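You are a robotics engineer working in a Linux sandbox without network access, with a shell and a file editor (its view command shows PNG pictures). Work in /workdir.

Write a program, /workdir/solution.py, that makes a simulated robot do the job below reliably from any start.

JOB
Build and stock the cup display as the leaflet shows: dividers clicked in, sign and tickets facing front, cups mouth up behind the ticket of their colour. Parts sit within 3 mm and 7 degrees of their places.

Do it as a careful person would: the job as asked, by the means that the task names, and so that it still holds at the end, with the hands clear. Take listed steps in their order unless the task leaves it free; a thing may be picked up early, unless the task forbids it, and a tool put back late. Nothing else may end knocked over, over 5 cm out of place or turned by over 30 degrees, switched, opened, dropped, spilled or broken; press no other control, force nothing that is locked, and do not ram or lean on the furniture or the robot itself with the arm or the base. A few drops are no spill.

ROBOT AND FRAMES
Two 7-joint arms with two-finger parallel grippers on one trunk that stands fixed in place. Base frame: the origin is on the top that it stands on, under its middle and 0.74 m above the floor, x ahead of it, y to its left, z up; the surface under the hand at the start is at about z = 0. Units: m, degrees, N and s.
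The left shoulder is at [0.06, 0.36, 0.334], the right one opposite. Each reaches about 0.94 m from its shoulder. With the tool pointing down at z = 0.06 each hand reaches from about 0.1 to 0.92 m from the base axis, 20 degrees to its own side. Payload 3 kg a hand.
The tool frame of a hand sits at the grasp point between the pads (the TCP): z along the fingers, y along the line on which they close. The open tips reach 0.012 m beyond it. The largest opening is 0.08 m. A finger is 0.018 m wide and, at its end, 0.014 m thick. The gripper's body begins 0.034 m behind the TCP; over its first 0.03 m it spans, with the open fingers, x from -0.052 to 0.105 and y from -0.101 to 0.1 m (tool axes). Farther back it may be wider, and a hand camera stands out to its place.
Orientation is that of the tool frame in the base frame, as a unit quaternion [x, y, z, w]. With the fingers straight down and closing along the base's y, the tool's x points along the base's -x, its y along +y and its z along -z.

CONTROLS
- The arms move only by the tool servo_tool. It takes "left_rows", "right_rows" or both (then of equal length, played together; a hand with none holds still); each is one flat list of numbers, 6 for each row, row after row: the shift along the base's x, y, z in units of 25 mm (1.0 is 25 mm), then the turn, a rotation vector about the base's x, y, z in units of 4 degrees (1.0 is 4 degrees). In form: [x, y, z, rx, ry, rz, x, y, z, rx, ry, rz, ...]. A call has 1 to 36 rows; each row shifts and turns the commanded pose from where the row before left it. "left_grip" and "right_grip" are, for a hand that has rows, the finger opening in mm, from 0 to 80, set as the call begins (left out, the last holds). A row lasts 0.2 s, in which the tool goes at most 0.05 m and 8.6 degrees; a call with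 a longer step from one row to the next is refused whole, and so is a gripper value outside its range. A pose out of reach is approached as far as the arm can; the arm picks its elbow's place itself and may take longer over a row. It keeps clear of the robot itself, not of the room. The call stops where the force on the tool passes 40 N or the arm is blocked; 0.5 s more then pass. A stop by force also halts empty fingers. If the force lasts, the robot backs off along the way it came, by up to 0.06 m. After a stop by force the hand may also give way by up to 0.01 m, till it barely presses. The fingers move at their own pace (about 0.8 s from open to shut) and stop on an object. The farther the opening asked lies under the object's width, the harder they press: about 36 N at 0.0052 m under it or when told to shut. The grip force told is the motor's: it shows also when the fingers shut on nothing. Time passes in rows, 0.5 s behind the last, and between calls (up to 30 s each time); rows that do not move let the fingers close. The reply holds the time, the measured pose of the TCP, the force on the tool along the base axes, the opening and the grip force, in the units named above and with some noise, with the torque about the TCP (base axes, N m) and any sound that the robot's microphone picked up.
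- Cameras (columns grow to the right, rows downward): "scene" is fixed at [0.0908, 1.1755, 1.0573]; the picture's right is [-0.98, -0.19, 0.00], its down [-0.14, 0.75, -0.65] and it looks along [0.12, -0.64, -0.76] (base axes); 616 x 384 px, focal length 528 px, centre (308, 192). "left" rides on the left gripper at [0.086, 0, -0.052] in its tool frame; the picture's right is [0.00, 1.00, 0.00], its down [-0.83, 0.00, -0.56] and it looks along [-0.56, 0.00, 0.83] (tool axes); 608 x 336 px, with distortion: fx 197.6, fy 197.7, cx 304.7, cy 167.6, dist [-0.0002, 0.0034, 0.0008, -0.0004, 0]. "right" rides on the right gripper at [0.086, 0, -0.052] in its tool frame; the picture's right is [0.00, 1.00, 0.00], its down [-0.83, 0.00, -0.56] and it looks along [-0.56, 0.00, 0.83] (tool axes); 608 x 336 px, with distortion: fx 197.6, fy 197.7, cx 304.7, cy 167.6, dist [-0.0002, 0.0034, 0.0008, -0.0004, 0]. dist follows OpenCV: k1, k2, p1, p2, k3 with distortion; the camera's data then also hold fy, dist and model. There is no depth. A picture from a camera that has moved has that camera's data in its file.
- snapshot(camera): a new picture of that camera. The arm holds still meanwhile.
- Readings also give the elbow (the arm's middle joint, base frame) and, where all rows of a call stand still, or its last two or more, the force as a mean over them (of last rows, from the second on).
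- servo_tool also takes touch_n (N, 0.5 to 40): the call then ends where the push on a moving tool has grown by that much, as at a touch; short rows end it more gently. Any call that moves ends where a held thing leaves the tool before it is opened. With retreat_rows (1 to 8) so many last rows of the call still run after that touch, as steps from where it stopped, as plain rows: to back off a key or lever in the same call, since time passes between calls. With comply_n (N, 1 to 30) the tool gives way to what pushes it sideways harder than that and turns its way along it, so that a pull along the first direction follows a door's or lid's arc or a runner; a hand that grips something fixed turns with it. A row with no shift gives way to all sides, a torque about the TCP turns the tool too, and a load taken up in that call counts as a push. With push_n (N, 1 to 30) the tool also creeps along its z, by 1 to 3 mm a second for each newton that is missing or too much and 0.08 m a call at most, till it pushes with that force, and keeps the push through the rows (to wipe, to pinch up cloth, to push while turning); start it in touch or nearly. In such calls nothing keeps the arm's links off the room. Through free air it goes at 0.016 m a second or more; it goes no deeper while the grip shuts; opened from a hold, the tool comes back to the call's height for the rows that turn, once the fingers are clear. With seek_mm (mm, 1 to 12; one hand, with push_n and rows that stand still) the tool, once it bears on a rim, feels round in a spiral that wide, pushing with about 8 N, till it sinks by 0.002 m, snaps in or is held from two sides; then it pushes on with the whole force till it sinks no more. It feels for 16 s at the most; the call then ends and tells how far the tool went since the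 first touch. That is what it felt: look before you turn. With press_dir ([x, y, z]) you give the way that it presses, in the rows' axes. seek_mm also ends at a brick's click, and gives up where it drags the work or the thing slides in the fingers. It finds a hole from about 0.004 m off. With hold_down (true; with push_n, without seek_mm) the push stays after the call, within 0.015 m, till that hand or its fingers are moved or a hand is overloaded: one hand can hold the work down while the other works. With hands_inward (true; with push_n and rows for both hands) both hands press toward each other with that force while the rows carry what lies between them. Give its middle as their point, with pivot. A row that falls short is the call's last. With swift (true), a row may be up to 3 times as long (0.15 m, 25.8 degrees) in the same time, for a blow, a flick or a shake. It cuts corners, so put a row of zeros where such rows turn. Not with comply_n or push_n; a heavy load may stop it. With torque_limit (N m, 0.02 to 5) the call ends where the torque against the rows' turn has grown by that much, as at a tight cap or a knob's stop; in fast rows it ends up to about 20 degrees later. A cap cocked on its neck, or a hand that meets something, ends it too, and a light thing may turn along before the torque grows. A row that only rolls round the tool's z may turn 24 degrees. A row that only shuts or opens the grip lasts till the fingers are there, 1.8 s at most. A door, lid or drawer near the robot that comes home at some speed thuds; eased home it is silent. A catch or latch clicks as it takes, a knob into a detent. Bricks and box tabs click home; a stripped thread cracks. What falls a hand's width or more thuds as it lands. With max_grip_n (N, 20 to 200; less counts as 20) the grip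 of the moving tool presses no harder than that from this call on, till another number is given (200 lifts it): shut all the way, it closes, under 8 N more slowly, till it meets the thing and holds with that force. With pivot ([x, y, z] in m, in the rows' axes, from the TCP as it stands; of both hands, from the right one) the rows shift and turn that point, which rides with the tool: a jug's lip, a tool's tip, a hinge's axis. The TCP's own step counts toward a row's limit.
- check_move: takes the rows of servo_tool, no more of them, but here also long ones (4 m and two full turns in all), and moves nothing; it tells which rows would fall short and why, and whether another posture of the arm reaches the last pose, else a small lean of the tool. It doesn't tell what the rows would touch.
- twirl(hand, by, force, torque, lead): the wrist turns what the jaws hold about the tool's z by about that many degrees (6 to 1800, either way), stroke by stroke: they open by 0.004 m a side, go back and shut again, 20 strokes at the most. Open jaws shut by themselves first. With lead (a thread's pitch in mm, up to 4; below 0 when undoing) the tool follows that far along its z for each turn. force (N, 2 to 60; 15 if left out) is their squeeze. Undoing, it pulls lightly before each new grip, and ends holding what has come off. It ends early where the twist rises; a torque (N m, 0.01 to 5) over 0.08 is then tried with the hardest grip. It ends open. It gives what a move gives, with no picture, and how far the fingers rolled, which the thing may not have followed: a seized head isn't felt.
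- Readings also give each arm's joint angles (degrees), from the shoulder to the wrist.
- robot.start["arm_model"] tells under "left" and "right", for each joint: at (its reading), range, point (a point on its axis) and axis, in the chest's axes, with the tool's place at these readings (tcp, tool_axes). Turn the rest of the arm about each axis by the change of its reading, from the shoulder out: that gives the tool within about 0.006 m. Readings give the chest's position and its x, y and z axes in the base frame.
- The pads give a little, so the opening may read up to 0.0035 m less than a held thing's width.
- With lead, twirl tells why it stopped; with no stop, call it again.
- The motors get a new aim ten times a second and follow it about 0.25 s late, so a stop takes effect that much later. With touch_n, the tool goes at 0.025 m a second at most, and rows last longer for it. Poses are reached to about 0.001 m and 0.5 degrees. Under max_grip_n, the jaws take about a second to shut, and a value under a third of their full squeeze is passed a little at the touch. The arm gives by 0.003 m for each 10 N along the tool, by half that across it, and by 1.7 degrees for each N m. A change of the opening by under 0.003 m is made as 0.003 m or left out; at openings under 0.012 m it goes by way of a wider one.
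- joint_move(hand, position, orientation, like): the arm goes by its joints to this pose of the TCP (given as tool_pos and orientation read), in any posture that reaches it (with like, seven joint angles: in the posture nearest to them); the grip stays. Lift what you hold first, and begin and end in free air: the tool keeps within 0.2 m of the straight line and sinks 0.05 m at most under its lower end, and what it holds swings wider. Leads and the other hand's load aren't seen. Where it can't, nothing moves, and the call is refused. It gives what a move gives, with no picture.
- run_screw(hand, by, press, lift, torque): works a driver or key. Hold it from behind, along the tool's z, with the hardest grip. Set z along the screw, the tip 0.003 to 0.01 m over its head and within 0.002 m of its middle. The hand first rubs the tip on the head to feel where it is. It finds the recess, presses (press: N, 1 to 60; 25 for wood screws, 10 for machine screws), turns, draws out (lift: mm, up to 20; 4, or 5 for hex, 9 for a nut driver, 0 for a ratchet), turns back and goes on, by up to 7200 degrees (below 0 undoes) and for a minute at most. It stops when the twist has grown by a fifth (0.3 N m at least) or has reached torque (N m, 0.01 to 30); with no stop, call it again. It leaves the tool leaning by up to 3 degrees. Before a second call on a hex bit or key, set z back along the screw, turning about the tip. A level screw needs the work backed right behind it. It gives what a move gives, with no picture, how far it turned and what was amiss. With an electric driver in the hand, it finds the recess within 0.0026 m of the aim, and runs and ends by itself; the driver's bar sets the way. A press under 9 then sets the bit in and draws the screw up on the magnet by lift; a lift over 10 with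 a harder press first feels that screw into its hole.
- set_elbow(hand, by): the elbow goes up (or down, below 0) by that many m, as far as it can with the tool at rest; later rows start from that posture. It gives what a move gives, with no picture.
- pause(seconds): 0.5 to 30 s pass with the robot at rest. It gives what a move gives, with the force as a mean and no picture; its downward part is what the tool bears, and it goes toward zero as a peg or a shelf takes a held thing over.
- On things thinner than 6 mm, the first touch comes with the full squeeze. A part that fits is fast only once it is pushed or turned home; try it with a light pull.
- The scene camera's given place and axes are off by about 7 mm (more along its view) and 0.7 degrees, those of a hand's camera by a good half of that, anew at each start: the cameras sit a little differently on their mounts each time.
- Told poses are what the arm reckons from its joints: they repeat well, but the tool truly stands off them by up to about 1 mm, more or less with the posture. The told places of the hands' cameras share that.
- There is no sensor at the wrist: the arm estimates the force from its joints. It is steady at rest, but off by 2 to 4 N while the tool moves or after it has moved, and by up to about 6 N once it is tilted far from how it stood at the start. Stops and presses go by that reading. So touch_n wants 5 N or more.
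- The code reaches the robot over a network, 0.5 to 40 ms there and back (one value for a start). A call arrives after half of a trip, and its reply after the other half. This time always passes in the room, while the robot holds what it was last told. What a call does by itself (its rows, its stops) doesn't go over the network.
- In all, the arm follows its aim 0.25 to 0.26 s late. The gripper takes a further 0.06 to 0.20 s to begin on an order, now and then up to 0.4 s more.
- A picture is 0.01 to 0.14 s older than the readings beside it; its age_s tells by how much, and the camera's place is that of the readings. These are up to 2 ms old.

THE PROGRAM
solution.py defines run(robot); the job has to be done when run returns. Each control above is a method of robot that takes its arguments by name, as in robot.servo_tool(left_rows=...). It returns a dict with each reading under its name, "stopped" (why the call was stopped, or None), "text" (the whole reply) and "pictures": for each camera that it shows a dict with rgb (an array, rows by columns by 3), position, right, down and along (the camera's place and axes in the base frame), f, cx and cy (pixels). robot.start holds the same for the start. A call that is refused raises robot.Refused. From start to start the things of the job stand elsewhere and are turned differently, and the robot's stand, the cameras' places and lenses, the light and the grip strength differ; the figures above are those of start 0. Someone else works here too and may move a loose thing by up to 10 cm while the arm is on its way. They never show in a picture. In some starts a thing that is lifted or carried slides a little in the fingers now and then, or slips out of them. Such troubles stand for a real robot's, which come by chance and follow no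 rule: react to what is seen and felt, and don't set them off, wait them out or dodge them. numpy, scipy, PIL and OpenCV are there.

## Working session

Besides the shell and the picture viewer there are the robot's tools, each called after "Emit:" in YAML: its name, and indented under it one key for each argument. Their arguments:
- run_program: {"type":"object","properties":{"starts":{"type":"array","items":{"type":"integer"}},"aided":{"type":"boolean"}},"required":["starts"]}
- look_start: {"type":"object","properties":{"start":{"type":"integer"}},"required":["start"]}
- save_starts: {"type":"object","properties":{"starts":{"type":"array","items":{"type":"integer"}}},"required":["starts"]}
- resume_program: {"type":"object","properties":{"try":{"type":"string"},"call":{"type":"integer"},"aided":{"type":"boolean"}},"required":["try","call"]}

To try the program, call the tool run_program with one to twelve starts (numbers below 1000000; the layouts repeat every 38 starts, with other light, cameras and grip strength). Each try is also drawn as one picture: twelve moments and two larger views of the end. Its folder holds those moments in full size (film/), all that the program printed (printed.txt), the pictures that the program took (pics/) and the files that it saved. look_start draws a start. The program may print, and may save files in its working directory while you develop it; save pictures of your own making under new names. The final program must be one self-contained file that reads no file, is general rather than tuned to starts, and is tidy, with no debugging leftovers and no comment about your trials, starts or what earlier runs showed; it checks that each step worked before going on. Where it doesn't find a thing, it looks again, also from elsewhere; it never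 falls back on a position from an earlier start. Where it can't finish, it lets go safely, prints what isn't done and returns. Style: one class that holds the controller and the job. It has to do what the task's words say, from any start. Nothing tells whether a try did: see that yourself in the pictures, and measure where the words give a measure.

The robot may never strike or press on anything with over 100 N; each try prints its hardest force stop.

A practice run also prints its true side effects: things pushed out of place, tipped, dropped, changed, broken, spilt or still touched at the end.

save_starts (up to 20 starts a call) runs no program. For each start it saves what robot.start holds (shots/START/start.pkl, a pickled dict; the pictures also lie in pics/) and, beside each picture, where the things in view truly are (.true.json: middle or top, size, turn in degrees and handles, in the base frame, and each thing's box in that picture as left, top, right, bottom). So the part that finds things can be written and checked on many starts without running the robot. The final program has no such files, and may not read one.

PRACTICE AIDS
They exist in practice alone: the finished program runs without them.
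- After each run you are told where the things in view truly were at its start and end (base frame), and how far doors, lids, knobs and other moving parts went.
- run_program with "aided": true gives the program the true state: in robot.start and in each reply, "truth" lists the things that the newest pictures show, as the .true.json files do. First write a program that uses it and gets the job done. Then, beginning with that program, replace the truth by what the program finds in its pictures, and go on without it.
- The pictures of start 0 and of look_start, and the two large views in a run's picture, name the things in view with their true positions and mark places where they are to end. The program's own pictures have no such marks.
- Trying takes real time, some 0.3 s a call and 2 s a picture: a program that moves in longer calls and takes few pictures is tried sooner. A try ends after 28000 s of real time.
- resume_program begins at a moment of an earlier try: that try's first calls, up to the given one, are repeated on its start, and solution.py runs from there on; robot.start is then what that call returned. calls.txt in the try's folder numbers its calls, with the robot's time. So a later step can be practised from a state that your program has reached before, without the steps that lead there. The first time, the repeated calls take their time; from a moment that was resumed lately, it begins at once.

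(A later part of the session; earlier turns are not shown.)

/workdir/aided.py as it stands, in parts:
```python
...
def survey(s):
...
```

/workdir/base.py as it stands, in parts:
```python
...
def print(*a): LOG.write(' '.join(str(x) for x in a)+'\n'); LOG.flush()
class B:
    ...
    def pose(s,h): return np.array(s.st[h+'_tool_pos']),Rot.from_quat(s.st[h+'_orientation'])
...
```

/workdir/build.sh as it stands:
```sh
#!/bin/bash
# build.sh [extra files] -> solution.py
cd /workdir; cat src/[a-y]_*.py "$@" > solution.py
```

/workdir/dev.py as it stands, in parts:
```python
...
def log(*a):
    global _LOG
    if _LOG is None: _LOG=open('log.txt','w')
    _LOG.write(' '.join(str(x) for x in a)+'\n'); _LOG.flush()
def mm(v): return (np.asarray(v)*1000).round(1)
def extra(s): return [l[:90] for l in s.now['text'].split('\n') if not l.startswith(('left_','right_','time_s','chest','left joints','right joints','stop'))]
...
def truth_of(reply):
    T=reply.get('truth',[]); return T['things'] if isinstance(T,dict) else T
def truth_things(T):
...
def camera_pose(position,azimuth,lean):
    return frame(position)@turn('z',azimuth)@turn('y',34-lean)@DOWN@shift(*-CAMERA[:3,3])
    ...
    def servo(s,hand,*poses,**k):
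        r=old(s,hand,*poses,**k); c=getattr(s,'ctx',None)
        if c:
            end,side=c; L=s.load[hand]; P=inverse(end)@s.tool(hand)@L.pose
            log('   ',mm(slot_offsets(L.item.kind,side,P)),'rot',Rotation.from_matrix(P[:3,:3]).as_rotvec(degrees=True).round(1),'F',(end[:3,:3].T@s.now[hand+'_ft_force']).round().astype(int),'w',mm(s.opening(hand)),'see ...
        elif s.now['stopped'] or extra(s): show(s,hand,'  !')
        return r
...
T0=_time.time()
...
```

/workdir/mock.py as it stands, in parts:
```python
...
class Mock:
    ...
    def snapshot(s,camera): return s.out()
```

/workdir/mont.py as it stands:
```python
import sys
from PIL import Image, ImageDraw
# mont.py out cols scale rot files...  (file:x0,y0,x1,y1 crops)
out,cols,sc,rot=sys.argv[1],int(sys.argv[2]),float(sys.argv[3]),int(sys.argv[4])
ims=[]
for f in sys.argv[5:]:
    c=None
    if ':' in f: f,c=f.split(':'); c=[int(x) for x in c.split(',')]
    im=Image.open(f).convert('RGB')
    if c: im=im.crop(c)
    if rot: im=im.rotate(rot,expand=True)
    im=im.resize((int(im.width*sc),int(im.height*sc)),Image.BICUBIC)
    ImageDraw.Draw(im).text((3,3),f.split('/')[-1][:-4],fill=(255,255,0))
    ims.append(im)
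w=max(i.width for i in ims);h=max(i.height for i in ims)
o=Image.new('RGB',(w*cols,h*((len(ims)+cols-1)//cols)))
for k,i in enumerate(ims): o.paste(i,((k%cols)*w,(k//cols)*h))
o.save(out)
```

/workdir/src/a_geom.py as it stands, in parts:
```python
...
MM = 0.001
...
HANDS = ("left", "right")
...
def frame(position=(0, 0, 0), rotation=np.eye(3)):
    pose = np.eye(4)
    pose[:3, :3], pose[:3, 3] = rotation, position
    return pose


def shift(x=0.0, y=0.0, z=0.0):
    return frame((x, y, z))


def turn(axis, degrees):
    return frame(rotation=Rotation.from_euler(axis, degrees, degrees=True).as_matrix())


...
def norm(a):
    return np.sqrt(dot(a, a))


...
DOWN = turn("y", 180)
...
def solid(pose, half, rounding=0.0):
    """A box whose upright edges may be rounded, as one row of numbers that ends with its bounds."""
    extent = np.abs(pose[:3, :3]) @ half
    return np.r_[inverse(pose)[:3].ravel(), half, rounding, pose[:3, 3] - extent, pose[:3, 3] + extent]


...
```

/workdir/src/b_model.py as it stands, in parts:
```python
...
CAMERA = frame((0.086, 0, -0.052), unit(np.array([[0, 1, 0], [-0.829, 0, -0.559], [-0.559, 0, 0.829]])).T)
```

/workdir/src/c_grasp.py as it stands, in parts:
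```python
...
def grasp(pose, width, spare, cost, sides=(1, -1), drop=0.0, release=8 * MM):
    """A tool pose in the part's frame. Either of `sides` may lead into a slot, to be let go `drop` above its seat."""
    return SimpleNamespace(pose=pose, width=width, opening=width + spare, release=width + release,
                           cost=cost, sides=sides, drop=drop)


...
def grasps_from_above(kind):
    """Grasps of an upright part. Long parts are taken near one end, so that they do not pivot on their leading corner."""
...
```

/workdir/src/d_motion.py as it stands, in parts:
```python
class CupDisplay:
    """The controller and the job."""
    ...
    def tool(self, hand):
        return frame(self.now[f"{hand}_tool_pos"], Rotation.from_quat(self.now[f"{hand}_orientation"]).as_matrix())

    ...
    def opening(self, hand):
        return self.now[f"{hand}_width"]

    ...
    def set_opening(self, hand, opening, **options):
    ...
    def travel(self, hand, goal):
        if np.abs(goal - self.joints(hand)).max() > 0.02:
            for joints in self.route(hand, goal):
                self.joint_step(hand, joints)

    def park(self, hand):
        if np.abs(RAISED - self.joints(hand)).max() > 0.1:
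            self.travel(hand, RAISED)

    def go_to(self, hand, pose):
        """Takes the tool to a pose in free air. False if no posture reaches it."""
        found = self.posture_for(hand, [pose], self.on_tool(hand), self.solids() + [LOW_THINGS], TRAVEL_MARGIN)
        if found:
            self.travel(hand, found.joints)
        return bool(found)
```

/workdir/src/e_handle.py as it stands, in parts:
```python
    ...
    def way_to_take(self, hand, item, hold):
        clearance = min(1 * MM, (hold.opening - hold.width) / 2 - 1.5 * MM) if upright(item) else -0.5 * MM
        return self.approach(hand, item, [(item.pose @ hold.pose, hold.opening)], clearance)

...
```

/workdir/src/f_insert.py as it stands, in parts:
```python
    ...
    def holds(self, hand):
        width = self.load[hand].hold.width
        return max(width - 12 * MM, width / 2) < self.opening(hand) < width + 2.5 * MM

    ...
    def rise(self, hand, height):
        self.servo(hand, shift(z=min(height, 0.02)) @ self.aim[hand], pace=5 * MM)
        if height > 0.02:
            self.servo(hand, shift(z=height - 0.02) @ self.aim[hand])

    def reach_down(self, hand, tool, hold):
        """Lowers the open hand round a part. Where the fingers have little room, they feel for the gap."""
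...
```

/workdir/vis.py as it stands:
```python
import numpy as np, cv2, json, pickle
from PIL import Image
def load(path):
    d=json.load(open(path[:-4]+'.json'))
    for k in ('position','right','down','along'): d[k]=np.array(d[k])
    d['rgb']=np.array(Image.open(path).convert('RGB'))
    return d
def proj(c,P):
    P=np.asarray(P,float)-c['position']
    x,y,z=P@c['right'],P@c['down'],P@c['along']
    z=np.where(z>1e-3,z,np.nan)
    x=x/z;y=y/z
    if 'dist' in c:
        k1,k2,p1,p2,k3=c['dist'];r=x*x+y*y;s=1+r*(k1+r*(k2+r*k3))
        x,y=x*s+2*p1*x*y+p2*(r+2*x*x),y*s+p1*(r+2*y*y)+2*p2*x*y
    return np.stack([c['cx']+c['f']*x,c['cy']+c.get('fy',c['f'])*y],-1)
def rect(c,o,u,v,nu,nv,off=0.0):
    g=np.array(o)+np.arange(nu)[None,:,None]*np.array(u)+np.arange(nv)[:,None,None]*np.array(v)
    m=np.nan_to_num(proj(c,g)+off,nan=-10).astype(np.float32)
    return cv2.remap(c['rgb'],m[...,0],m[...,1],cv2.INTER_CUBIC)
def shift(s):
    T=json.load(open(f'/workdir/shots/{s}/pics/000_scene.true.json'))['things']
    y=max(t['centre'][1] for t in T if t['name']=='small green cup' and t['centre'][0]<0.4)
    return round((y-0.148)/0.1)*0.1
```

```bash
cd /workdir/runs/026_start6 && grep -v '^    \[' log.txt | cut -c1-200; grep -n "" log.txt | tail -12 | cut -c1-160
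```

```text
tray -0.07 things 19
dividers 3
[11s 19r] divider  [284.  85.] l w4 lean0 at[25,0,14] op20 to [ 302. -175.] side1 c1.1
  held [-0.2 -0.1 -0.5] (-90.0, 6) tilt 6 w 3.6 
  placed [1. 0. 0.] (-90.0, 0) 
[50s 91r] divider  [301. 214.] r w4 lean0 at[25,0,14] op20 to [ 302. -105.] side1 c1.1
  held [-0.2  0.  -0.1] (-90.0, 7) tilt 7 w 3.6 
  placed [1. 0. 0.] (-90.0, 0) 
[91s 167r] divider  [307. 152.] r w46 lean96 at[-45,9,-1] op60 -> w4 lean0 at[25,0,14] op20 to [302. -35.] side1 c0.8
  held [ 0.1  0.  -0.5] (90.0, 6) tilt 6 w 3.6 
  placed [1. 0. 0.] (90.0, 0) 
[173s 296r] stop  [ 256.8 -264.4] l w5 lean0 at[0,0,18] op21 to [226.   0.] side-1 c0.7
  held [ 0.3  0.1 -0.2] (-90.0, 7) tilt 7 w 4.3 
  placed [ 1. -1.  0.] (-90.0, 0) 
[203s 357r] stop  [ 254.8 -332.4] l w5 lean12 at[12,0,18] op21 to [226. -70.] side-1 c2.5
  ! l [ 255.  -320.6  105.8] e [0. 0. 0.] [0. 0. 0.] F [ 0  1 -1] w 21.6  ['left hand out of reach, approached as far as the arm can: row 1 (row 1: the arm would meet']
  RECOVER RuntimeError: the left hand missed a stop
   moved ticket [-1.8  1.4  0. ]
   moved ticket [-1.8  1.4  0. ]
[229s 391r] stop  [ 253. -332.] l w5 lean24 at[12,0,18] op21 to [226. -70.] side1 c2.8
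  held [-0.1  0.5 -0. ] (90.0, 6) tilt 7 w 4.3 
  placed [ 1. -1.  0.] (90.0, 0) 
[276s 469r] stop  [ 250. -400.] l w52 lean10 at[0,4,24] op64 to [ 226. -140.] side-1 c2.3
  held [0.3 0.7 0.1] (-90.0, 7) tilt 7 w 51.1 
  placed [ 1. -1.  0.] (-90.0, 0) 
[312s 545r] ticket green [ 208. -263.] l w52 lean0 at[0,0,17] op54 to [ 204. -140.] side1 c2.0
  ! l [ 208.2 -263.2   53.2] e [0. 0. 0.] [0. 0. 0.] F [0 1 1] w 55.4 stopped in row 5 (left hand): the force on the tool changed by as much as was asked; the commanded pose now li 
  ! l [ 208.1 -264.7   53.2] e [0. 0. 0.] [0. 0. 0.] F [ 0  0 -1] w 55.4 stopped in row 5 (left hand): the force on the tool changed by as much as was asked; the commanded pose now li 
  ! l [ 207.7 -261.6   52.9] e [0. 0. 0.] [0. 0. 0.] F [1 1 0] w 55.4 stopped in row 4 (left hand): the force on the tool changed by as much as was asked; the commanded pose now li 
  ! l [ 208.5 -265.6   53.4] e [0. 0. 0.] [0. 0. 0.] F [ 0 -1  1] w 55.4 stopped in row 5 (left hand): the force on the tool changed by as much as was asked; the commanded pose now li 
  ! l [ 207.5 -260.1   53.3] e [0. 0. 0.] [0. 0. 0.] F [0 1 1] w 55.4 stopped in row 5 (left hand): the force on the tool changed by as much as was asked; the commanded pose now li 
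  ! l [ 208.6 -263.8   53.4] e [0. 0. 0.] [0. 0. 0.] F [0 0 0] w 55.4 stopped in row 4 (left hand): the force on the tool changed by as much as was asked; the commanded pose now li 
  held [ 0.  -1.   0.7] (-90.0, 6) tilt 6 w 51.1 
  placed [1. 0. 0.] (-90.0, 0) 
[365s 627r] ticket yellow [ 202. -398.] l w52 lean20 at[0,0,17] op54 to [204. -70.] side1 c3.0
  ! l [ 202.  -398.5   54.8] e [0. 0. 0.] [0. 0. 0.] F [2 2 1] w 55.4 stopped in row 4 (left hand): the force on the tool changed by as much as was asked; the commanded pose now li 
  held [-0.2  0.4  0.2] (-90.0, 7) tilt 7 w 51.1 
  placed [ 1. -1.  0.] (-90.0, 0) 
[407s 701r] ticket red [ 205. -330.] l w52 lean10 at[0,-4,17] op64 to [204.   0.] side1 c3.2
  held [-0.4  1.2 -3.9] (-90.0, 6) tilt 6 w 51.1 SLID
  placed [1. 0. 0.] (-90.0, 0) 
[455s 790r] cup red [ 350. -340.] l w58 lean0 at[0,0,30] op72 to [267.   0.] side0 c1.1
  ! l [ 349.7 -340.4   60.9] e [-0.3 -0.4  0.9] [ 0.1  0.2 -0.1] F [-1 -1  2] w 39.6  ['heard: crack']
  RECOVER RuntimeError: the left hand missed a cup
[491s 830r] cup red [ 350. -341.] l w58 leannan at[0,0,30] op72 to [267.   0.] side0 c1.5
  RECOVER RuntimeError: the left hand missed a cup
[530s 882r] cup red [ 350. -342.] l w58 leannan at[0,0,30] op72 to [267.   0.] side0 c1.5
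  RECOVER RuntimeError: the left hand missed a cup
[568s 915r] cup red [ 350. -342.] l w58 leannan at[0,0,30] op72 to [267.   0.] side0 c1.5
GIVE UP cup the left hand missed a cup
[588s 928r] sign  [462. 217.] l w4 lean0 at[70,0,60] op20 to [383. -70.] side1 c1.0
  held [ 0.5 -0.3 -0.1] (-90.0, 4) tilt 5 w 3.6 
  placed [-1.  1.  0.] (-90.0, 2) 
end 626.6 961
113:[568s 915r] cup red [ 350. -342.] l w58 leannan at[0,0,30] op72 to [267.   0.] side0 c1.5
114:GIVE UP cup the left hand missed a cup
115:[588s 928r] sign  [462. 217.] l w4 lean0 at[70,0,60] op20 to [383. -70.] side1 c1.0
116:  held [ 0.5 -0.3 -0.1] (-90.0, 4) tilt 5 w 3.6 
117:    [ -3.7  -0.3 -20.5] rot [-0.3  4.4 -0.2] F [ 1  1 -1] w 3.6   
118:    [-3.4 -1.   3.5] rot [-0.2  4.5 -0.2] F [0 1 1] w 3.6   
119:    [-3.2 -1.2  2.9] rot [-0.1  4.5 -0.1] F [1 2 0] w 3.6   
120:    [ 1.7 -1.4  2.5] rot [-0.2  5.3 -0.2] F [-2  0 -1] w 3.6  : the force on the tool changed 
121:    [ 2.1 -1.5  1.9] rot [ 0.1 -0.2  0. ] F [-2  1  4] w 3.6   
122:    [ 2.4 -1.5 11.9] rot [ 0.2 -0.5  0. ] F [0 1 2] w 3.6  : the force on the tool changed 
123:  placed [-1.  1.  0.] (-90.0, 2) 
124:end 626.6 961
```

View /workdir/runs/026_start6/film.png

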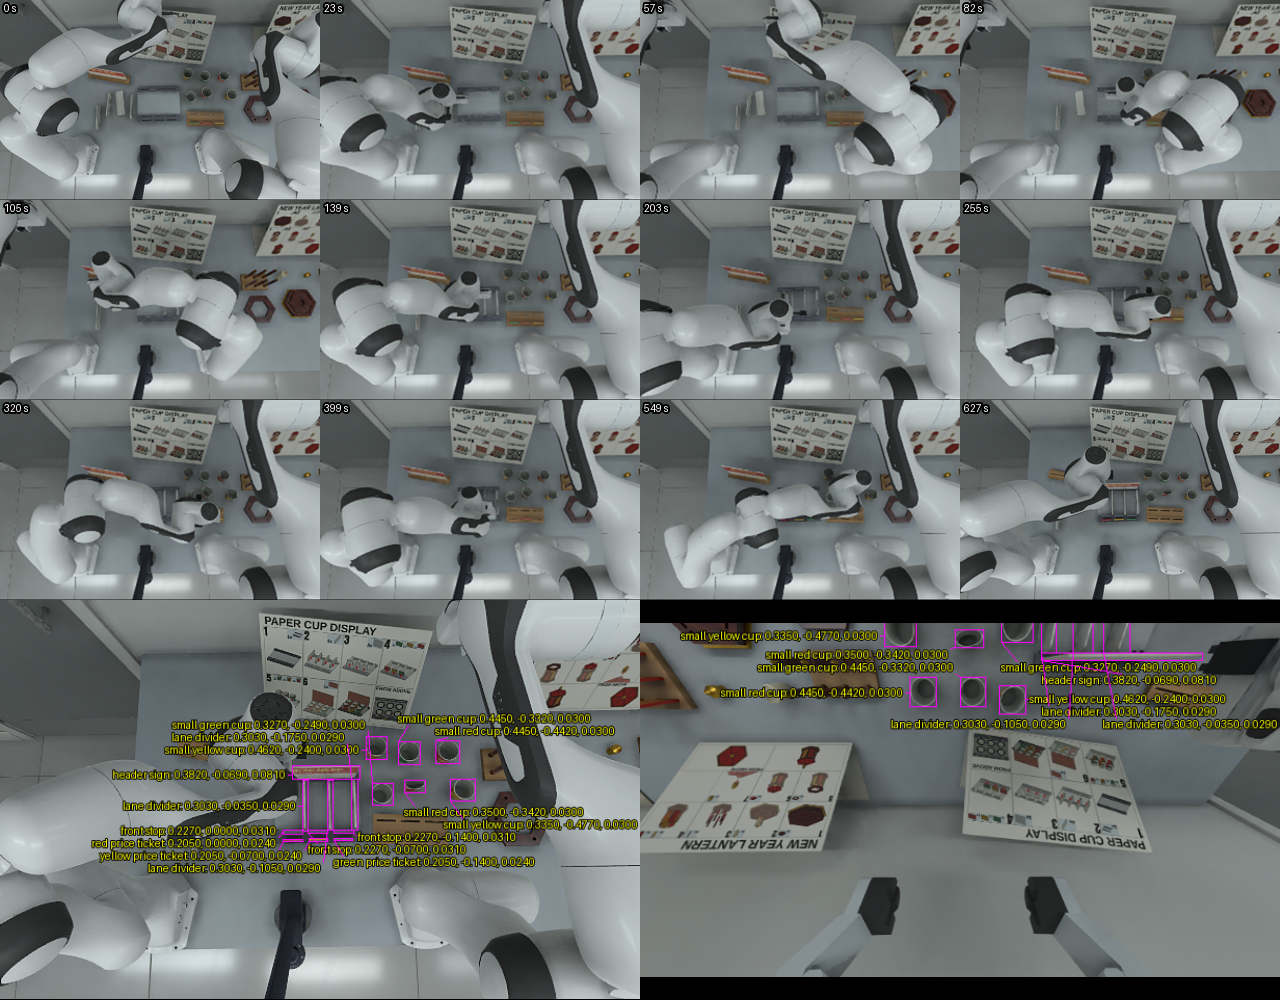

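```bash
cd /workdir/runs/026_start6 && awk '$2>=450 && $2<=475 || $3>=450 && $3<=475' calls.txt | cut -c1-170 | head -20; head -3 calls.txt | cut -c1-200; grep -n "out of reach" -r . --include=*.txt | cut -c1-400 | head
```

```text
282 450.6 s servo_tool
283 451.7 s servo_tool
284 453.0 s servo_tool
285 454.5 s servo_tool
286 455.4 s servo_tool
287 455.4 s snapshot
288 456.7 s servo_tool
289 459.9 s joint_move
290 459.9 s snapshot
291 462.2 s servo_tool
292 465.1 s servo_tool
293 467.6 s servo_tool
294 468.4 s servo_tool
295 469.2 s servo_tool
296 470.0 s servo_tool
297 470.8 s servo_tool
298 472.0 s servo_tool
299 473.5 s servo_tool
300 474.6 s servo_tool
1 2.3 s joint_move
2 3.8 s joint_move
3 5.7 s joint_move
./log.txt:49:  ! l [ 255.  -320.6  105.8] e [0. 0. 0.] [0. 0. 0.] F [ 0  1 -1] w 21.6  ['left hand out of reach, approached as far as the arm can: row 1 (row 1: the arm would meet']
```

```bash
cd /workdir && cat > ex13.py <<'E'
def run(robot):
    s=CupDisplay(robot); h='left'
    def cups(tag):
        r=robot.snapshot(camera=h); P=s.tool(h)[:3,3]
        t=min((t for t in truth_of(r) if 'cup' in t['name']),key=lambda t:norm(np.array(t['centre'])-P))
        log(tag,t['centre'],t['size'] if 'size' in t else '',t['yaw'],t['tilt'])
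    def st(tag): log(tag,'w',mm(s.opening(h)),'gf',s.now[h+'_grasp_force'],'F',s.now[h+'_ft_force'],extra(s))
    cups('start'); st('0')
    for w in (61,57.5,54):
        s.set_opening(h,w*MM); s.servo(h,rest=3); st(w); cups('')
        if w<58:
            s.rise(h,.04); st('lifted'); cups('lifted'); s.servo(h,shift(z=-.04)@s.aim[h],pace=.005); cups('down')
    s.set_opening(h,50.5*MM); s.servo(h,rest=3); st(50.5); cups('')
    s.rise(h,.08); cups('lifted'); s.servo(h,shift(y=.1)@s.aim[h],s.aim[h],pace=.05); cups('shaken'); s.servo(h,shift(z=-.08)@s.aim[h],pace=.01,touch_n=5); cups('down')
    s.set_opening(h,70*MM); st('open'); s.rise(h,.08); cups('left')
E
./build.sh dev.py ex13.py
```

```text
(no output)
```

Emit:
resume_program:
  try: "026_start6"
  call: 292
  aided: true

```text
start 6: the program ran to its end; ended at 489 s after 34 calls; force stops 0; side effects: none; picture: runs/027_start6/film.png
truly, at the start (base frame, m): front stop middle [0.232, -0.264, 0.03], turned -92.0 degrees; red price ticket middle [0.182, -0.331, 0.023], turned -92.0 degrees; small red cup middle [0.35, -0.34, 0.03], turned -90.0 degrees; small red cup middle [0.445, -0.442, 0.03], turned -120.0 degrees; front stop middle [0.23, -0.332, 0.03], turned -92.0 degrees; yellow price ticket middle [0.179, -0.399, 0.023], turned -92.0 degrees; small yellow cup middle [0.335, -0.477, 0.03], turned -81.0 degrees; small yellow cup middle [0.462, -0.24, 0.03], turned -69.0 degrees; front stop middle [0.227, -0.4, 0.03], turned -92.0 degrees; green price ticket middle [0.184, -0.263, 0.023], turned -92.0 degrees; small green cup middle [0.327, -0.249, 0.03], turned -41.0 degrees; small green cup middle [0.445, -0.332, 0.03], turned -64.0 degrees; header sign middle [0.462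, 0.217, 0.08], turned -101.0 degrees; lane divider middle [0.284, 0.085, 0.023], turned -92.0 degrees; lane divider middle [0.307, 0.152, 0.004], turned 97.0 degrees; lane divider middle [0.301, 0.214, 0.023], turned -96.0 degrees
truly, at the end (base frame, m): front stop middle [0.227, -0.001, 0.031], turned -90.0 degrees; red price ticket middle [0.205, 0.0, 0.024], turned -90.0 degrees; small red cup middle [0.375, -0.393, 0.03], turned -67.0 degrees; small red cup middle [0.445, -0.442, 0.03], turned -120.0 degrees; front stop middle [0.227, -0.07, 0.031], turned 90.0 degrees; yellow price ticket middle [0.205, -0.071, 0.024], turned -90.0 degrees; small yellow cup middle [0.335, -0.477, 0.03], turned -81.0 degrees; small yellow cup middle [0.462, -0.24, 0.03], turned -69.0 degrees; front stop middle [0.227, -0.141, 0.031], turned -90.0 degrees; green price ticket middle [0.318, -0.39, 0.003], turned -119.0 degrees; small green cup middle [0.337, -0.264, 0.03], turned 46.0 degrees; small green cup middle [0.445, -0.332, 0.03], turned -64.0 degrees; header sign middle [0.462, 0.217, 0.08], turned -101.0 degrees; lane divider middle [0.303, -0.175, 0.029], turned -90.0 degrees; lane divider middle [0.303, -0.035, 0.029], turned 90.0 degrees; lane divider middle [0.303, -0.105, 0.029], turned -90.0 degrees
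```

```bash
cd /workdir/runs/027_start6 && cat log.txt | cut -c1-160; ls; ls film; head -c 600 printed.txt
```

```text
start [0.375, -0.392, 0.03] [0.058, 0.058, 0.06] -69.0 0
0 w 72.0 gf 0.1 F [-0.5, 1.3, 0.3] []
61 w 61.2 gf 0.0 F [-1.1, 0.6, 0.9] []
 [0.375, -0.392, 0.03] [0.058, 0.058, 0.06] -69.0 0
57.5 w 57.2 gf 0.0 F [-0.9, 0.9, 1.4] []
 [0.375, -0.392, 0.03] [0.058, 0.058, 0.06] -69.0 0
lifted w 57.2 gf 0.2 F [0.7, 1.2, 0.8] []
lifted [0.375, -0.392, 0.03] [0.058, 0.058, 0.06] -69.0 0
down [0.375, -0.392, 0.03] [0.058, 0.058, 0.06] -69.0 0
54 w 54.0 gf 0.1 F [-0.5, 0.3, 0.9] []
 [0.375, -0.392, 0.03] [0.058, 0.058, 0.06] -69.0 0
lifted w 54.0 gf 0.1 F [1.5, 1.2, 0.5] []
lifted [0.375, -0.392, 0.03] [0.058, 0.058, 0.06] -69.0 0
down [0.375, -0.392, 0.03] [0.058, 0.058, 0.06] -69.0 0
50.5 w 50.0 gf 0.0 F [1.1, 0.5, -0.3] []
 [0.375, -0.392, 0.03] [0.058, 0.058, 0.06] -69.0 0
lifted [0.375, -0.392, 0.03] [0.058, 0.058, 0.06] -69.0 0
shaken [0.375, -0.392, 0.03] [0.058, 0.058, 0.06] -69.0 0
down [0.375, -0.392, 0.03] [0.058, 0.058, 0.06] -69.0 0
open w 70.2 gf 0.0 F [-1.1, 1.0, -0.5] []
left [0.375, -0.393, 0.03] [0.058, 0.058, 0.06] -67.0 0
calls.txt
film
film.png
log.txt
pics
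printed.txt
solution.py
00_0s.png
01_23s.png
02_46s.png
03_70s.png
04_93s.png
05_121s.png
06_170s.png
07_214s.png
08_270s.png
09_337s.png
10_419s.png
11_489s.png
```

View /workdir/runs/027_start6/film.png

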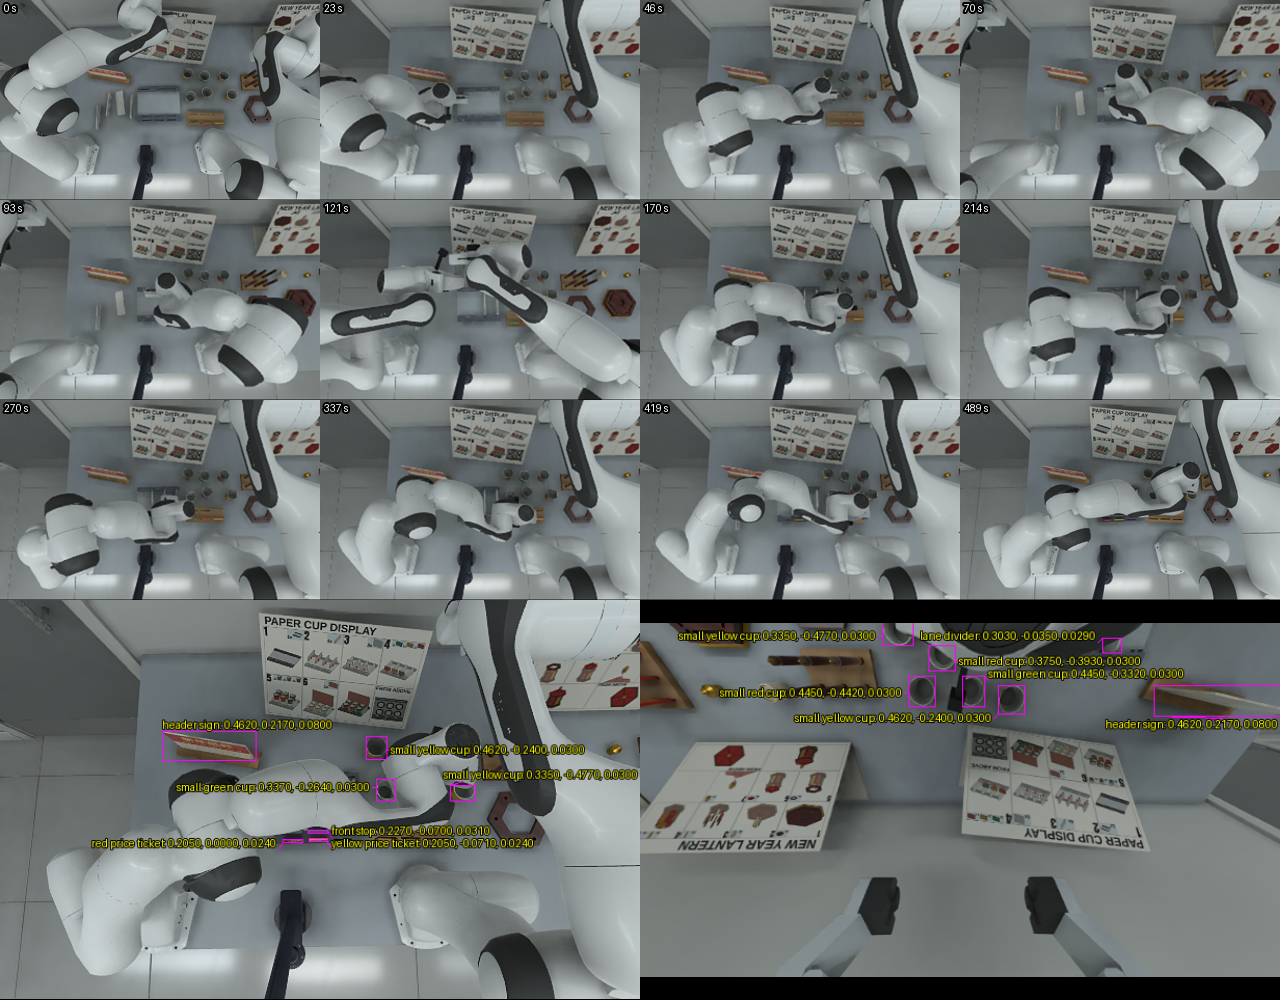

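```bash
cd /workdir && cat > ex13.py <<'E'
def run(robot):
    s=CupDisplay(robot); s.survey(); h='left'; s.park('right')
    def cups(tag):
        r=robot.snapshot(camera=h); P=s.tool(h)[:3,3]
        t=min((t for t in truth_of(r) if 'cup' in t['name']),key=lambda t:norm(np.array(t['centre'])-P))
        log('  ',tag,t['centre'],t['size'],t['yaw'],t['tilt'])
    def st(tag): log(tag,'w',mm(s.opening(h)),'gf',s.now[h+'_grasp_force'],'F',s.now[h+'_ft_force'],extra(s))
    C=sorted((t for t in s.things if t.kind=='cup'),key=lambda t:-t.pose[1,3])
    def goto(item,holds):
        s.known={}
        ways=[(w.cost,k,w) for k,hd in enumerate(holds) if (w:=s.way_to_take(h,item,hd))]
        _,k,w=min(ways); hd=holds[k]; s.set_opening(h,hd.opening); s.travel(h,w.joints); s.reach_down(h,item.pose@hd.pose,hd)
    goto(C[0],grasps_from_above('cup')[:12])
    cups('start'); st('0')
    for w in (61,57.5,54):
        s.set_opening(h,w*MM); s.servo(h,rest=3); st(w); cups('')
        if w<58:
            s.rise(h,.04); st('lifted'); cups('lifted'); s.servo(h,shift(z=-.04)@s.aim[h],pace=.005); cups('down')
    s.set_opening(h,50.5*MM); s.servo(h,rest=3); st(50.5); cups('')
    s.rise(h,.1); cups('lifted'); s.servo(h,shift(y=.1)@s.aim[h],s.aim[h],pace=.05); cups('shaken'); s.servo(h,shift(z=-.1)@s.aim[h],pace=.01,touch_n=5); cups('down')
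    s.set_opening(h,70*MM); st('open'); s.rise(h,.08); cups('left')
    goto(C[1],[grasp(turn('z',a)@shift(0,.0275,.03)@DOWN,.002,.014,0) for a in range(0,360,30)])
    cups('wall'); s.set_opening(h,0,max_grip_n=20); st('pinch'); cups('pinched'); s.rise(h,.1); st('lifted'); cups('lifted')
    s.servo(h,shift(z=-.1)@s.aim[h],pace=.01,touch_n=5); cups('down'); s.set_opening(h,.014); s.rise(h,.08); cups('left')
E
./build.sh dev.py aided.py ex13.py
```

```text
(no output)
```

Emit:
run_program:
  starts: [0]
  aided: true

```text
start 0: the program ran to its end; ended at 73 s after 65 calls; force stops 0; side effects: none; picture: runs/028_start0/film.png
truly, at the start (base frame, m): front stop middle [0.183, 0.147, 0.03], turned -62.0 degrees; red price ticket middle [0.172, 0.065, 0.023], turned -62.0 degrees; small red cup middle [0.35, 0.06, 0.03], turned -90.0 degrees; small red cup middle [0.536, 0.076, 0.03], turned -97.0 degrees; front stop middle [0.214, 0.087, 0.03], turned -62.0 degrees; yellow price ticket middle [0.203, 0.004, 0.023], turned -62.0 degrees; small yellow cup middle [0.352, -0.035, 0.03], turned -78.0 degrees; small yellow cup middle [0.445, 0.187, 0.03], turned -99.0 degrees; front stop middle [0.246, 0.027, 0.03], turned -62.0 degrees; green price ticket middle [0.14, 0.125, 0.023], turned -62.0 degrees; small green cup middle [0.35, 0.148, 0.03], turned -40.0 degrees; small green cup middle [0.442, 0.056, 0.03], turned -76.0 degrees; header sign middle [0.447, 0.523, 0.08], turned -86.0 degrees; lane divider middle [0.312, 0.508, 0.023], turned -80.0 degrees; lane divider middle [0.205, 0.578, 0.023], turned -91.0 degrees; lane divider middle [0.267, 0.62, 0.023], turned -93.0 degrees
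truly, at the end (base frame, m): front stop middle [0.183, 0.147, 0.03], turned -62.0 degrees; red price ticket middle [0.172, 0.065, 0.023], turned -62.0 degrees; small red cup middle [0.35, 0.06, 0.03], turned -90.0 degrees; small red cup middle [0.536, 0.076, 0.03], turned -97.0 degrees; front stop middle [0.214, 0.087, 0.03], turned -62.0 degrees; yellow price ticket middle [0.203, 0.004, 0.023], turned -62.0 degrees; small yellow cup middle [0.352, -0.035, 0.03], turned -78.0 degrees; small yellow cup middle [0.445, 0.187, 0.03], turned -97.0 degrees; front stop middle [0.246, 0.027, 0.03], turned -62.0 degrees; green price ticket middle [0.14, 0.125, 0.023], turned -62.0 degrees; small green cup middle [0.356, 0.144, 0.03], turned -41.0 degrees; small green cup middle [0.442, 0.056, 0.03], turned -76.0 degrees; header sign middle [0.447, 0.523, 0.08], turned -86.0 degrees; lane divider middle [0.312, 0.508, 0.023], turned -80.0 degrees; lane divider middle [0.205, 0.578, 0.023], turned -91.0 degrees; lane divider middle [0.267, 0.62, 0.023], turned -93.0 degrees
```

```bash
cd /workdir/runs/028_start0 && cat log.txt | cut -c1-160; ls pics | grep png | tr '\n' ' '
```

```text
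tray 0.33 things 19
dividers 3
   start [0.445, 0.187, 0.03] [0.058, 0.058, 0.06] -99.0 0
0 w 72.0 gf 0.0 F [-0.9, -1.7, 1.3] []
61 w 61.1 gf 0.0 F [-0.9, -1.8, 1.5] []
    [0.445, 0.187, 0.03] [0.058, 0.058, 0.06] -99.0 0
57.5 w 58.5 gf 0.1 F [-1.1, -1.6, 1.4] []
    [0.445, 0.187, 0.03] [0.058, 0.058, 0.06] -99.0 0
lifted w 58.5 gf 0.0 F [-1.1, 0.5, -0.7] []
   lifted [0.445, 0.187, 0.03] [0.058, 0.058, 0.06] -99.0 0
   down [0.445, 0.187, 0.03] [0.058, 0.058, 0.06] -98.0 0
  ! l [445.1 186.8  60.3] e [0. 0. 0.] [0. 0. 0.] F [-1 -2  2] w 52.3 stopped in row 1 (left hand): the held thing left the tool; the commanded pose is now the 
54 w 52.8 gf 2.3 F [-0.5, -1.6, 1.8] []
    [0.445, 0.187, 0.03] [0.058, 0.058, 0.06] -97.0 0
lifted w 52.8 gf 1.4 F [-1.2, -2.5, 1.9] []
   lifted [0.444, 0.187, 0.07] [0.058, 0.058, 0.06] -97.0 0
   down [0.445, 0.187, 0.03] [0.058, 0.058, 0.06] -97.0 0
  ! l [445.1 187.   60. ] e [0. 0. 0.] [0. 0. 0.] F [-1  1  3] w 49.7 stopped in row 1 (left hand): the held thing left the tool; the commanded pose is now the 
50.5 w 49.7 gf 3.0 F [-1.4, 0.6, 3.0] []
    [0.445, 0.187, 0.03] [0.058, 0.058, 0.06] -97.0 0
   lifted [0.445, 0.187, 0.13] [0.058, 0.058, 0.06] -97.0 0
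   shaken [0.444, 0.186, 0.13] [0.058, 0.058, 0.06] -97.0 0
   down [0.445, 0.187, 0.03] [0.058, 0.058, 0.06] -97.0 0
open w 69.7 gf 0.0 F [-1.6, -0.8, 1.6] []
   left [0.445, 0.187, 0.03] [0.058, 0.058, 0.06] -97.0 0
   wall [0.35, 0.148, 0.03] [0.058, 0.058, 0.06] -40.0 0
pinch w 3.4 gf 21.6 F [-2.5, -1.8, 5.4] []
   pinched [0.352, 0.146, 0.031] [0.058, 0.058, 0.06] -40.0 2
lifted w 3.1 gf 20.0 F [-3.0, -1.1, 1.3] []
   lifted [0.355, 0.145, 0.126] [0.058, 0.058, 0.06] -39.0 8
  ! l [373.8 134.1  66.5] e [0. 0. 0.] [0. 0. 0.] F [-2  0  2] w 2.9 stopped in row 10 (left hand): the force on the tool changed by as much as was asked; the c
   down [0.354, 0.145, 0.033] [0.058, 0.058, 0.06] -40.0 7
   left [0.356, 0.144, 0.03] [0.058, 0.058, 0.06] -41.0 0
000_left.png 000_right.png 000_scene.png 005_left.png 007_left.png 009_left.png 016_left.png 019_left.png 024_left.png 027_left.png 029_left.png 034_left.png 037_left.png 040_left.png 043_left.png 046_left.png 049_left.png 051_left.png 056_left.png 063_left.png 066_left.png 070_left.png 072_left.png 077_left.png 
```

```bash
cd /workdir
python3 mont.py tmp/m.png 2 1.0 180 runs/028_start0/pics/005_left.png runs/028_start0/pics/007_left.png runs/028_start0/pics/009_left.png $(ls runs/026_start6/pics/0*_{left,right}.png | sort | sed -n '3,5p'); cat fit.py
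```

```text
import numpy as np, cv2
from scipy.spatial.transform import Rotation as Rot
from scipy.ndimage import map_coordinates
from scipy.optimize import least_squares
from vis import *
def corrected(c,e):
    "e: 6 numbers; shift (m) and turn (rad) in camera axes"
    A=np.array([c['right'],c['down'],c['along']]).T
    u,_,vt=np.linalg.svd(A);A=u@vt
    d=dict(c); d['position']=c['position']+A@e[:3]; B=A@Rot.from_rotvec(e[3:6]).as_matrix()
    d['right'],d['down'],d['along']=B.T
    if len(e)>6: d['f']=c['f']*(1+e[6]); d['fy']=c['fy']*(1+e[6])
    if len(e)>7: d['cx']=c['cx']+e[7]; d['cy']=c['cy']+e[8]
    return d
def gray(c,lin=False):
    g=c['rgb'].astype(np.float32).mean(2)
    if lin: g=(g/255)**2.2*255*3
    return cv2.GaussianBlur(g,(0,0),0.6)
def samples(segs,n):
    "segs: list of (a,b,pol); returns points, dirs; dark side is to the left of a->b seen from +z if pol=1"
    P=[];D=[];I=[]
    for k,((a,b),m) in enumerate(zip(segs,n)):
        a=np.array(a);b=np.array(b)
        t=(np.arange(m)+0.5)/m
        if m==1: t=np.array([.5])
        else: t=0.08+0.84*t
        P.append(a+t[:,None]*(b-a));D.append(np.tile((b-a)/np.linalg.norm(b-a),(m,1)));I+= [k]*m
    return np.vstack(P),np.vstack(D),np.array(I)
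def search(c,g,P,D,S,rad,minc=2.0):
    "S: 3D vector pointing to the brighter side. returns target px, normal, strength"
    p=proj(c,P);t=proj(c,P+D*1e-4)-p;t/=np.linalg.norm(t,axis=1)[:,None]
    n=np.stack([-t[:,1],t[:,0]],1); s=proj(c,P+S*1e-4)-p
    n*=np.sign((n*s).sum(1))[:,None]
    o=np.arange(-rad-0.5,rad+0.51,0.25)
    v=0
    for w in (-1,0,1):
        q=p[:,None]+o[None,:,None]*n[:,None]+w*t[:,None]
        v=v+map_coordinates(g,[np.nan_to_num(q[...,1]),np.nan_to_num(q[...,0])],order=1,mode='nearest')/3
    gr=v[:,4:]-v[:,:-4];o=o[2:-2]
    k=np.clip(gr.argmax(1),1,len(o)-2);i=np.arange(len(k))
    a,b,cc=gr[i,k-1],gr[i,k],gr[i,k+1]
    off=o[k]+0.25*np.clip(0.5*(a-cc)/np.minimum(a-2*b+cc,-1e-6),-1,1)
    H,W=g.shape
    ok=(b>minc)&(b>=a)&(b>=cc)&(p[:,0]>3)&(p[:,0]<W-4)&(p[:,1]>3)&(p[:,1]<H-4)
    return p+off[:,None]*n,n,b,ok
def draw(c,segs,sc=3,col=(255,0,0)):
    im=cv2.resize(np.clip(c['rgb']*1.5,0,255).astype(np.uint8),None,fx=sc,fy=sc,interpolation=cv2.INTER_CUBIC)
    for a,b in segs:
        p=proj(c,np.linspace(a,b,12))
        if np.isnan(p).any(): continue
        cv2.polylines(im,[np.round(((p+0.5)*sc-0.5)*16).astype(np.int32)],False,col,1,cv2.LINE_AA,4)
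    return im
```

View /workdir/tmp/m.png

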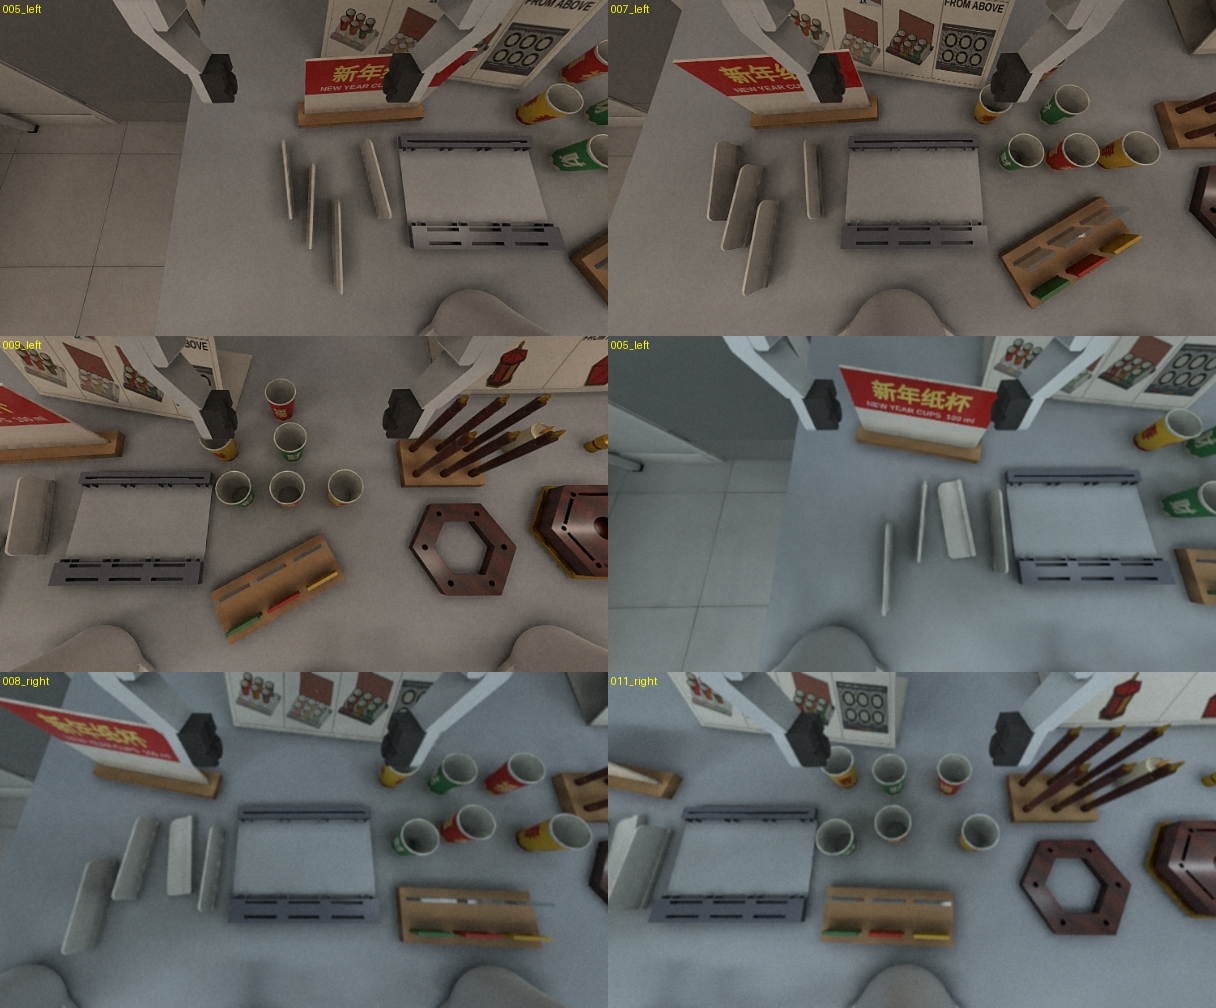

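```bash
cd /workdir/runs/026_start6 && sed -n '/ticket yellow/,/cup red/p' log.txt | cut -c1-130; sed -n '3,14p' log.txt | cut -c1-130; cd /workdir; python3 - <<'E'
import json
d=json.load(open('runs/026_start6/pics/005_left.json')); print(d)
E
cat ba_tray.py | head -30
```

```text
[365s 627r] ticket yellow [ 202. -398.] l w52 lean20 at[0,0,17] op54 to [204. -70.] side1 c3.0
  ! l [ 202.  -398.5   54.8] e [0. 0. 0.] [0. 0. 0.] F [2 2 1] w 55.4 stopped in row 4 (left hand): the force on the tool changed 
  held [-0.2  0.4  0.2] (-90.0, 7) tilt 7 w 51.1 
    [ -3.6  -0.1 -20. ] rot [0.1 6.5 0.1] F [1 0 0] w 51.1   
    [-4.4 -0.5  2.7] rot [-0.   6.5 -0. ] F [2 0 3] w 51.1   
    [-5.5 -0.4  2.1] rot [ 0.2  6.4 -0. ] F [2 1 1] w 51.1   
    [ 1.3 -0.2  1.6] rot [ 0.2  6.4 -0. ] F [ 1 -1  0] w 51.1  : the force on the tool changed 
    [ 0.6 -1.   2.4] rot [-0.2  0.3  0.1] F [-4  2  3] w 51.1   
    [ 0.3 -1.   7.9] rot [-0.3  0.2  0. ] F [-3  0  2] w 51.1   
  placed [ 1. -1.  0.] (-90.0, 0) 
[407s 701r] ticket red [ 205. -330.] l w52 lean10 at[0,-4,17] op64 to [204.   0.] side1 c3.2
  held [-0.4  1.2 -3.9] (-90.0, 6) tilt 6 w 51.1 SLID
    [ -3.1  -0.4 -20.3] rot [-0.   6.4 -0. ] F [1 1 1] w 51.1   
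    [-4.4 -1.2  2.9] rot [-0.2  6.5  0.1] F [ 3 -2  2] w 51.1  : the force on the tool changed 
    [ 0.5 -0.2 10.1] rot [2.9 5.6 0.4] F [1 1 1] w 51.1 seek : it sank and bears again, or i 
    [ 0.8 -0.2  3.3] rot [-0.3  6.4 -0. ] F [1 0 0] w 51.1   
    [0.8 0.  3.5] rot [-0.5  6.8  0. ] F [ 0  0 -1] w 51.1   the force on the tool changed  
    [ 0.5 -0.1  4.7] rot [0.3 0.1 0. ] F [0 0 2] w 51.1   
    [ 0.5 -0.2  7.2] rot [0.4 0.1 0. ] F [2 1 1] w 51.1   
  placed [1. 0. 0.] (-90.0, 0) 
[455s 790r] cup red [ 350. -340.] l w58 lean0 at[0,0,30] op72 to [267.   0.] side0 c1.1
[11s 19r] divider  [284.  85.] l w4 lean0 at[25,0,14] op20 to [ 302. -175.] side1 c1.1
  held [-0.2 -0.1 -0.5] (-90.0, 6) tilt 6 w 3.6 
    [ -3.9  -0.4 -20.5] rot [-0.1  6.4 -0.2] F [1 0 1] w 3.6   
    [-4.3 -0.2  3.8] rot [-0.1  6.4 -0.2] F [1 1 0] w 3.6   
    [-5.2 -0.6  2.7] rot [-0.1  6.4 -0.2] F [0 1 1] w 3.6   
    [ 0.5 -0.3  3.4] rot [-0.1  6.5 -0.2] F [-2  0  0] w 3.6   the force on the tool changed  
    [ 0.6 -0.7  2.5] rot [-0.2 -0.1  0.2] F [-1  1  1] w 3.6   
    [ 0.7 -0.2 11.7] rot [-0.1  0.3  0.1] F [0 1 0] w 3.6  : the force on the tool changed 
    [ 0.6 -0.2 11.5] rot [0.1 0.  0.1] F [-2  6 13] w 3.6   
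    [ 0.3  0.1 12. ] rot [-0.1 -0.2  0.1] F [-4 10 17] w 3.6   ['heard: snap']
    [ 0.2  0.3 11.9] rot [-0.1 -0.3  0.1] F [0 2 0] w 3.6   
  placed [1. 0. 0.] (-90.0, 0) 
{'position': [0.2502, 0.2294, 0.3596], 'right': [0.0008, 1.0, 0.0029], 'down': [0.9689, -0.0015, 0.2476], 'along': [0.2476, 0.0026, -0.9689], 'f': 197.6, 'cx': 304.7, 'cy': 167.6, 'fy': 197.7, 'dist': [-0.0002, 0.0034, 0.0008, -0.0004, 0], 'model': 'radial', 'age_s': 0.032}
from fit import *
import glob,sys
P='runs/005_start19/pics/'
cams=[load(f) for f in sorted(glob.glob(P+'*_left.png'))[1:]]
G=[gray(c) for c in cams]
names='y yaw h hw xf0 xf1 xt wt xs ws ls pitch xr0 xr1 xg wg lg'.split()
x0=np.array([0.1307,0,0.019,0.1224,0.193,0.23,0.2023,0.005,0.2242,0.005,0.0525,0.0703,0.370,0.3925,0.3815,0.004,0.2206]+[-.00075,-.00183,-.01,-.0025,-.0055,-.0044,0,0,0])
def rectseg(x0,x1,y0,y1,z,sign):
    return [((x0,y0,z),(x0,y1,z),(-sign,0,0)),((x1,y0,z),(x1,y1,z),(sign,0,0)),((x0,y0,z),(x1,y0,z),(0,-sign,0)),((x0,y1,z),(x1,y1,z),(0,sign,0))]
def model(x):
    y,yaw,h,hw,xf0,xf1,xt,wt,xs,ws,ls,pitch,xr0,xr1,xg,wg,lg=x[:17]
    S=[];n=[]
    for k in (-1,0,1):
        for xc,w in ((xt,wt),(xs,ws)):
            S+=rectseg(xc-w/2,xc+w/2,k*pitch-ls/2,k*pitch+ls/2,h,1);n+=[8,8,1,1]
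    S+=rectseg(xg-wg/2,xg+wg/2,-lg/2,lg/2,h,1);n+=[30,30,1,1]
    S+=rectseg(xf0,xf1,-hw,hw,h,1);n+=[30,30,6,6]
    S+=rectseg(xr0,xr1,-hw,hw,h,1);n+=[30,30,4,4]
    R=Rot.from_euler('z',yaw).as_matrix();o=np.array([0.3,0,0])
    f=lambda p:R@(np.array(p)-o)+o+[0,y,0]
    segs=[(f(a),f(b)) for a,b,s in S]
    Pp,D,I=samples(segs,n)
    return Pp,D,np.array([s for a,b,s in S],float)[I],I,segs
x=x0.copy()
# coarse: per-view shift search
def coarse(c,g):
    c0=corrected(c,x0[17:]);Pp,D,S,I,segs=model(x0);m=I<28;best=None
    gy,gx=np.gradient(cv2.GaussianBlur(g,(0,0),0.8))
    for dx in np.arange(-.008,.008,.0005):
        for dy in np.arange(-.008,.008,.001):
```

```bash
cd /workdir && cat > ex14.py <<'E'
def looking_at(target,azimuth,lean,distance):
    return frame(target)@turn('z',azimuth)@turn('y',-lean)@shift(z=distance)@turn('y',34)@DOWN@shift(*-CAMERA[:3,3])
def run(robot):
    import json
    s=CupDisplay(robot); T={}; meta=[]
    def shot(h,tag):
        r=robot.snapshot(camera=h); meta.append((h,tag))
        for t in truth_of(r): T[(t['name'],tuple(t['centre']))]=t
    things=truth_things(truth_of(robot.start))
    c=sorted((t for t in things if t.kind=='cup' and t.colour=='green'),key=lambda t:t.pose[0,3])[0]
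    y=.33+round((c.pose[1,3]-.148)/.05)*.05
    s.fixtures+=[solid(shift(.4,0,0),(2,2,.16)),solid(shift(1.08,0,0),(.5,2,.28))]
    s.park('left'); s.park('right')
    for h in HANDS:
        V=[('cal',looking_at((.302,y,.02),az,ln,d)) for az,ln,d in ((90,20,.28),(0,20,.28),(-90,20,.28))]
        V+=[('front',camera_pose((.22,y+dy,.36),0,14)) for dy in (-.4,-.2,0,.2,.4) if (y+dy>0)==(h=='left') or dy==0]
        V+=[('back',camera_pose((.42,y+dy,.38),0,10)) for dy in (.3,.1,-.1,-.3) if (y+dy>0)==(h=='left')]
        for tag,P in V:
            try:
                if s.go_to(h,P): shot(h,tag)
                else: log('unreachable',h,tag,mm(P[:3,3]))
            except RuntimeError as e: log(h,tag,e)
        s.park(h)
    json.dump(dict(y=y,meta=meta,truth=list(T.values())),open('survey.json','w')); log('end',s.now['time_s'],round(_time.time()-T0),_time.strftime('%H:%M:%S'))
E
./build.sh dev.py ex14.py
```

```text
(no output)
```

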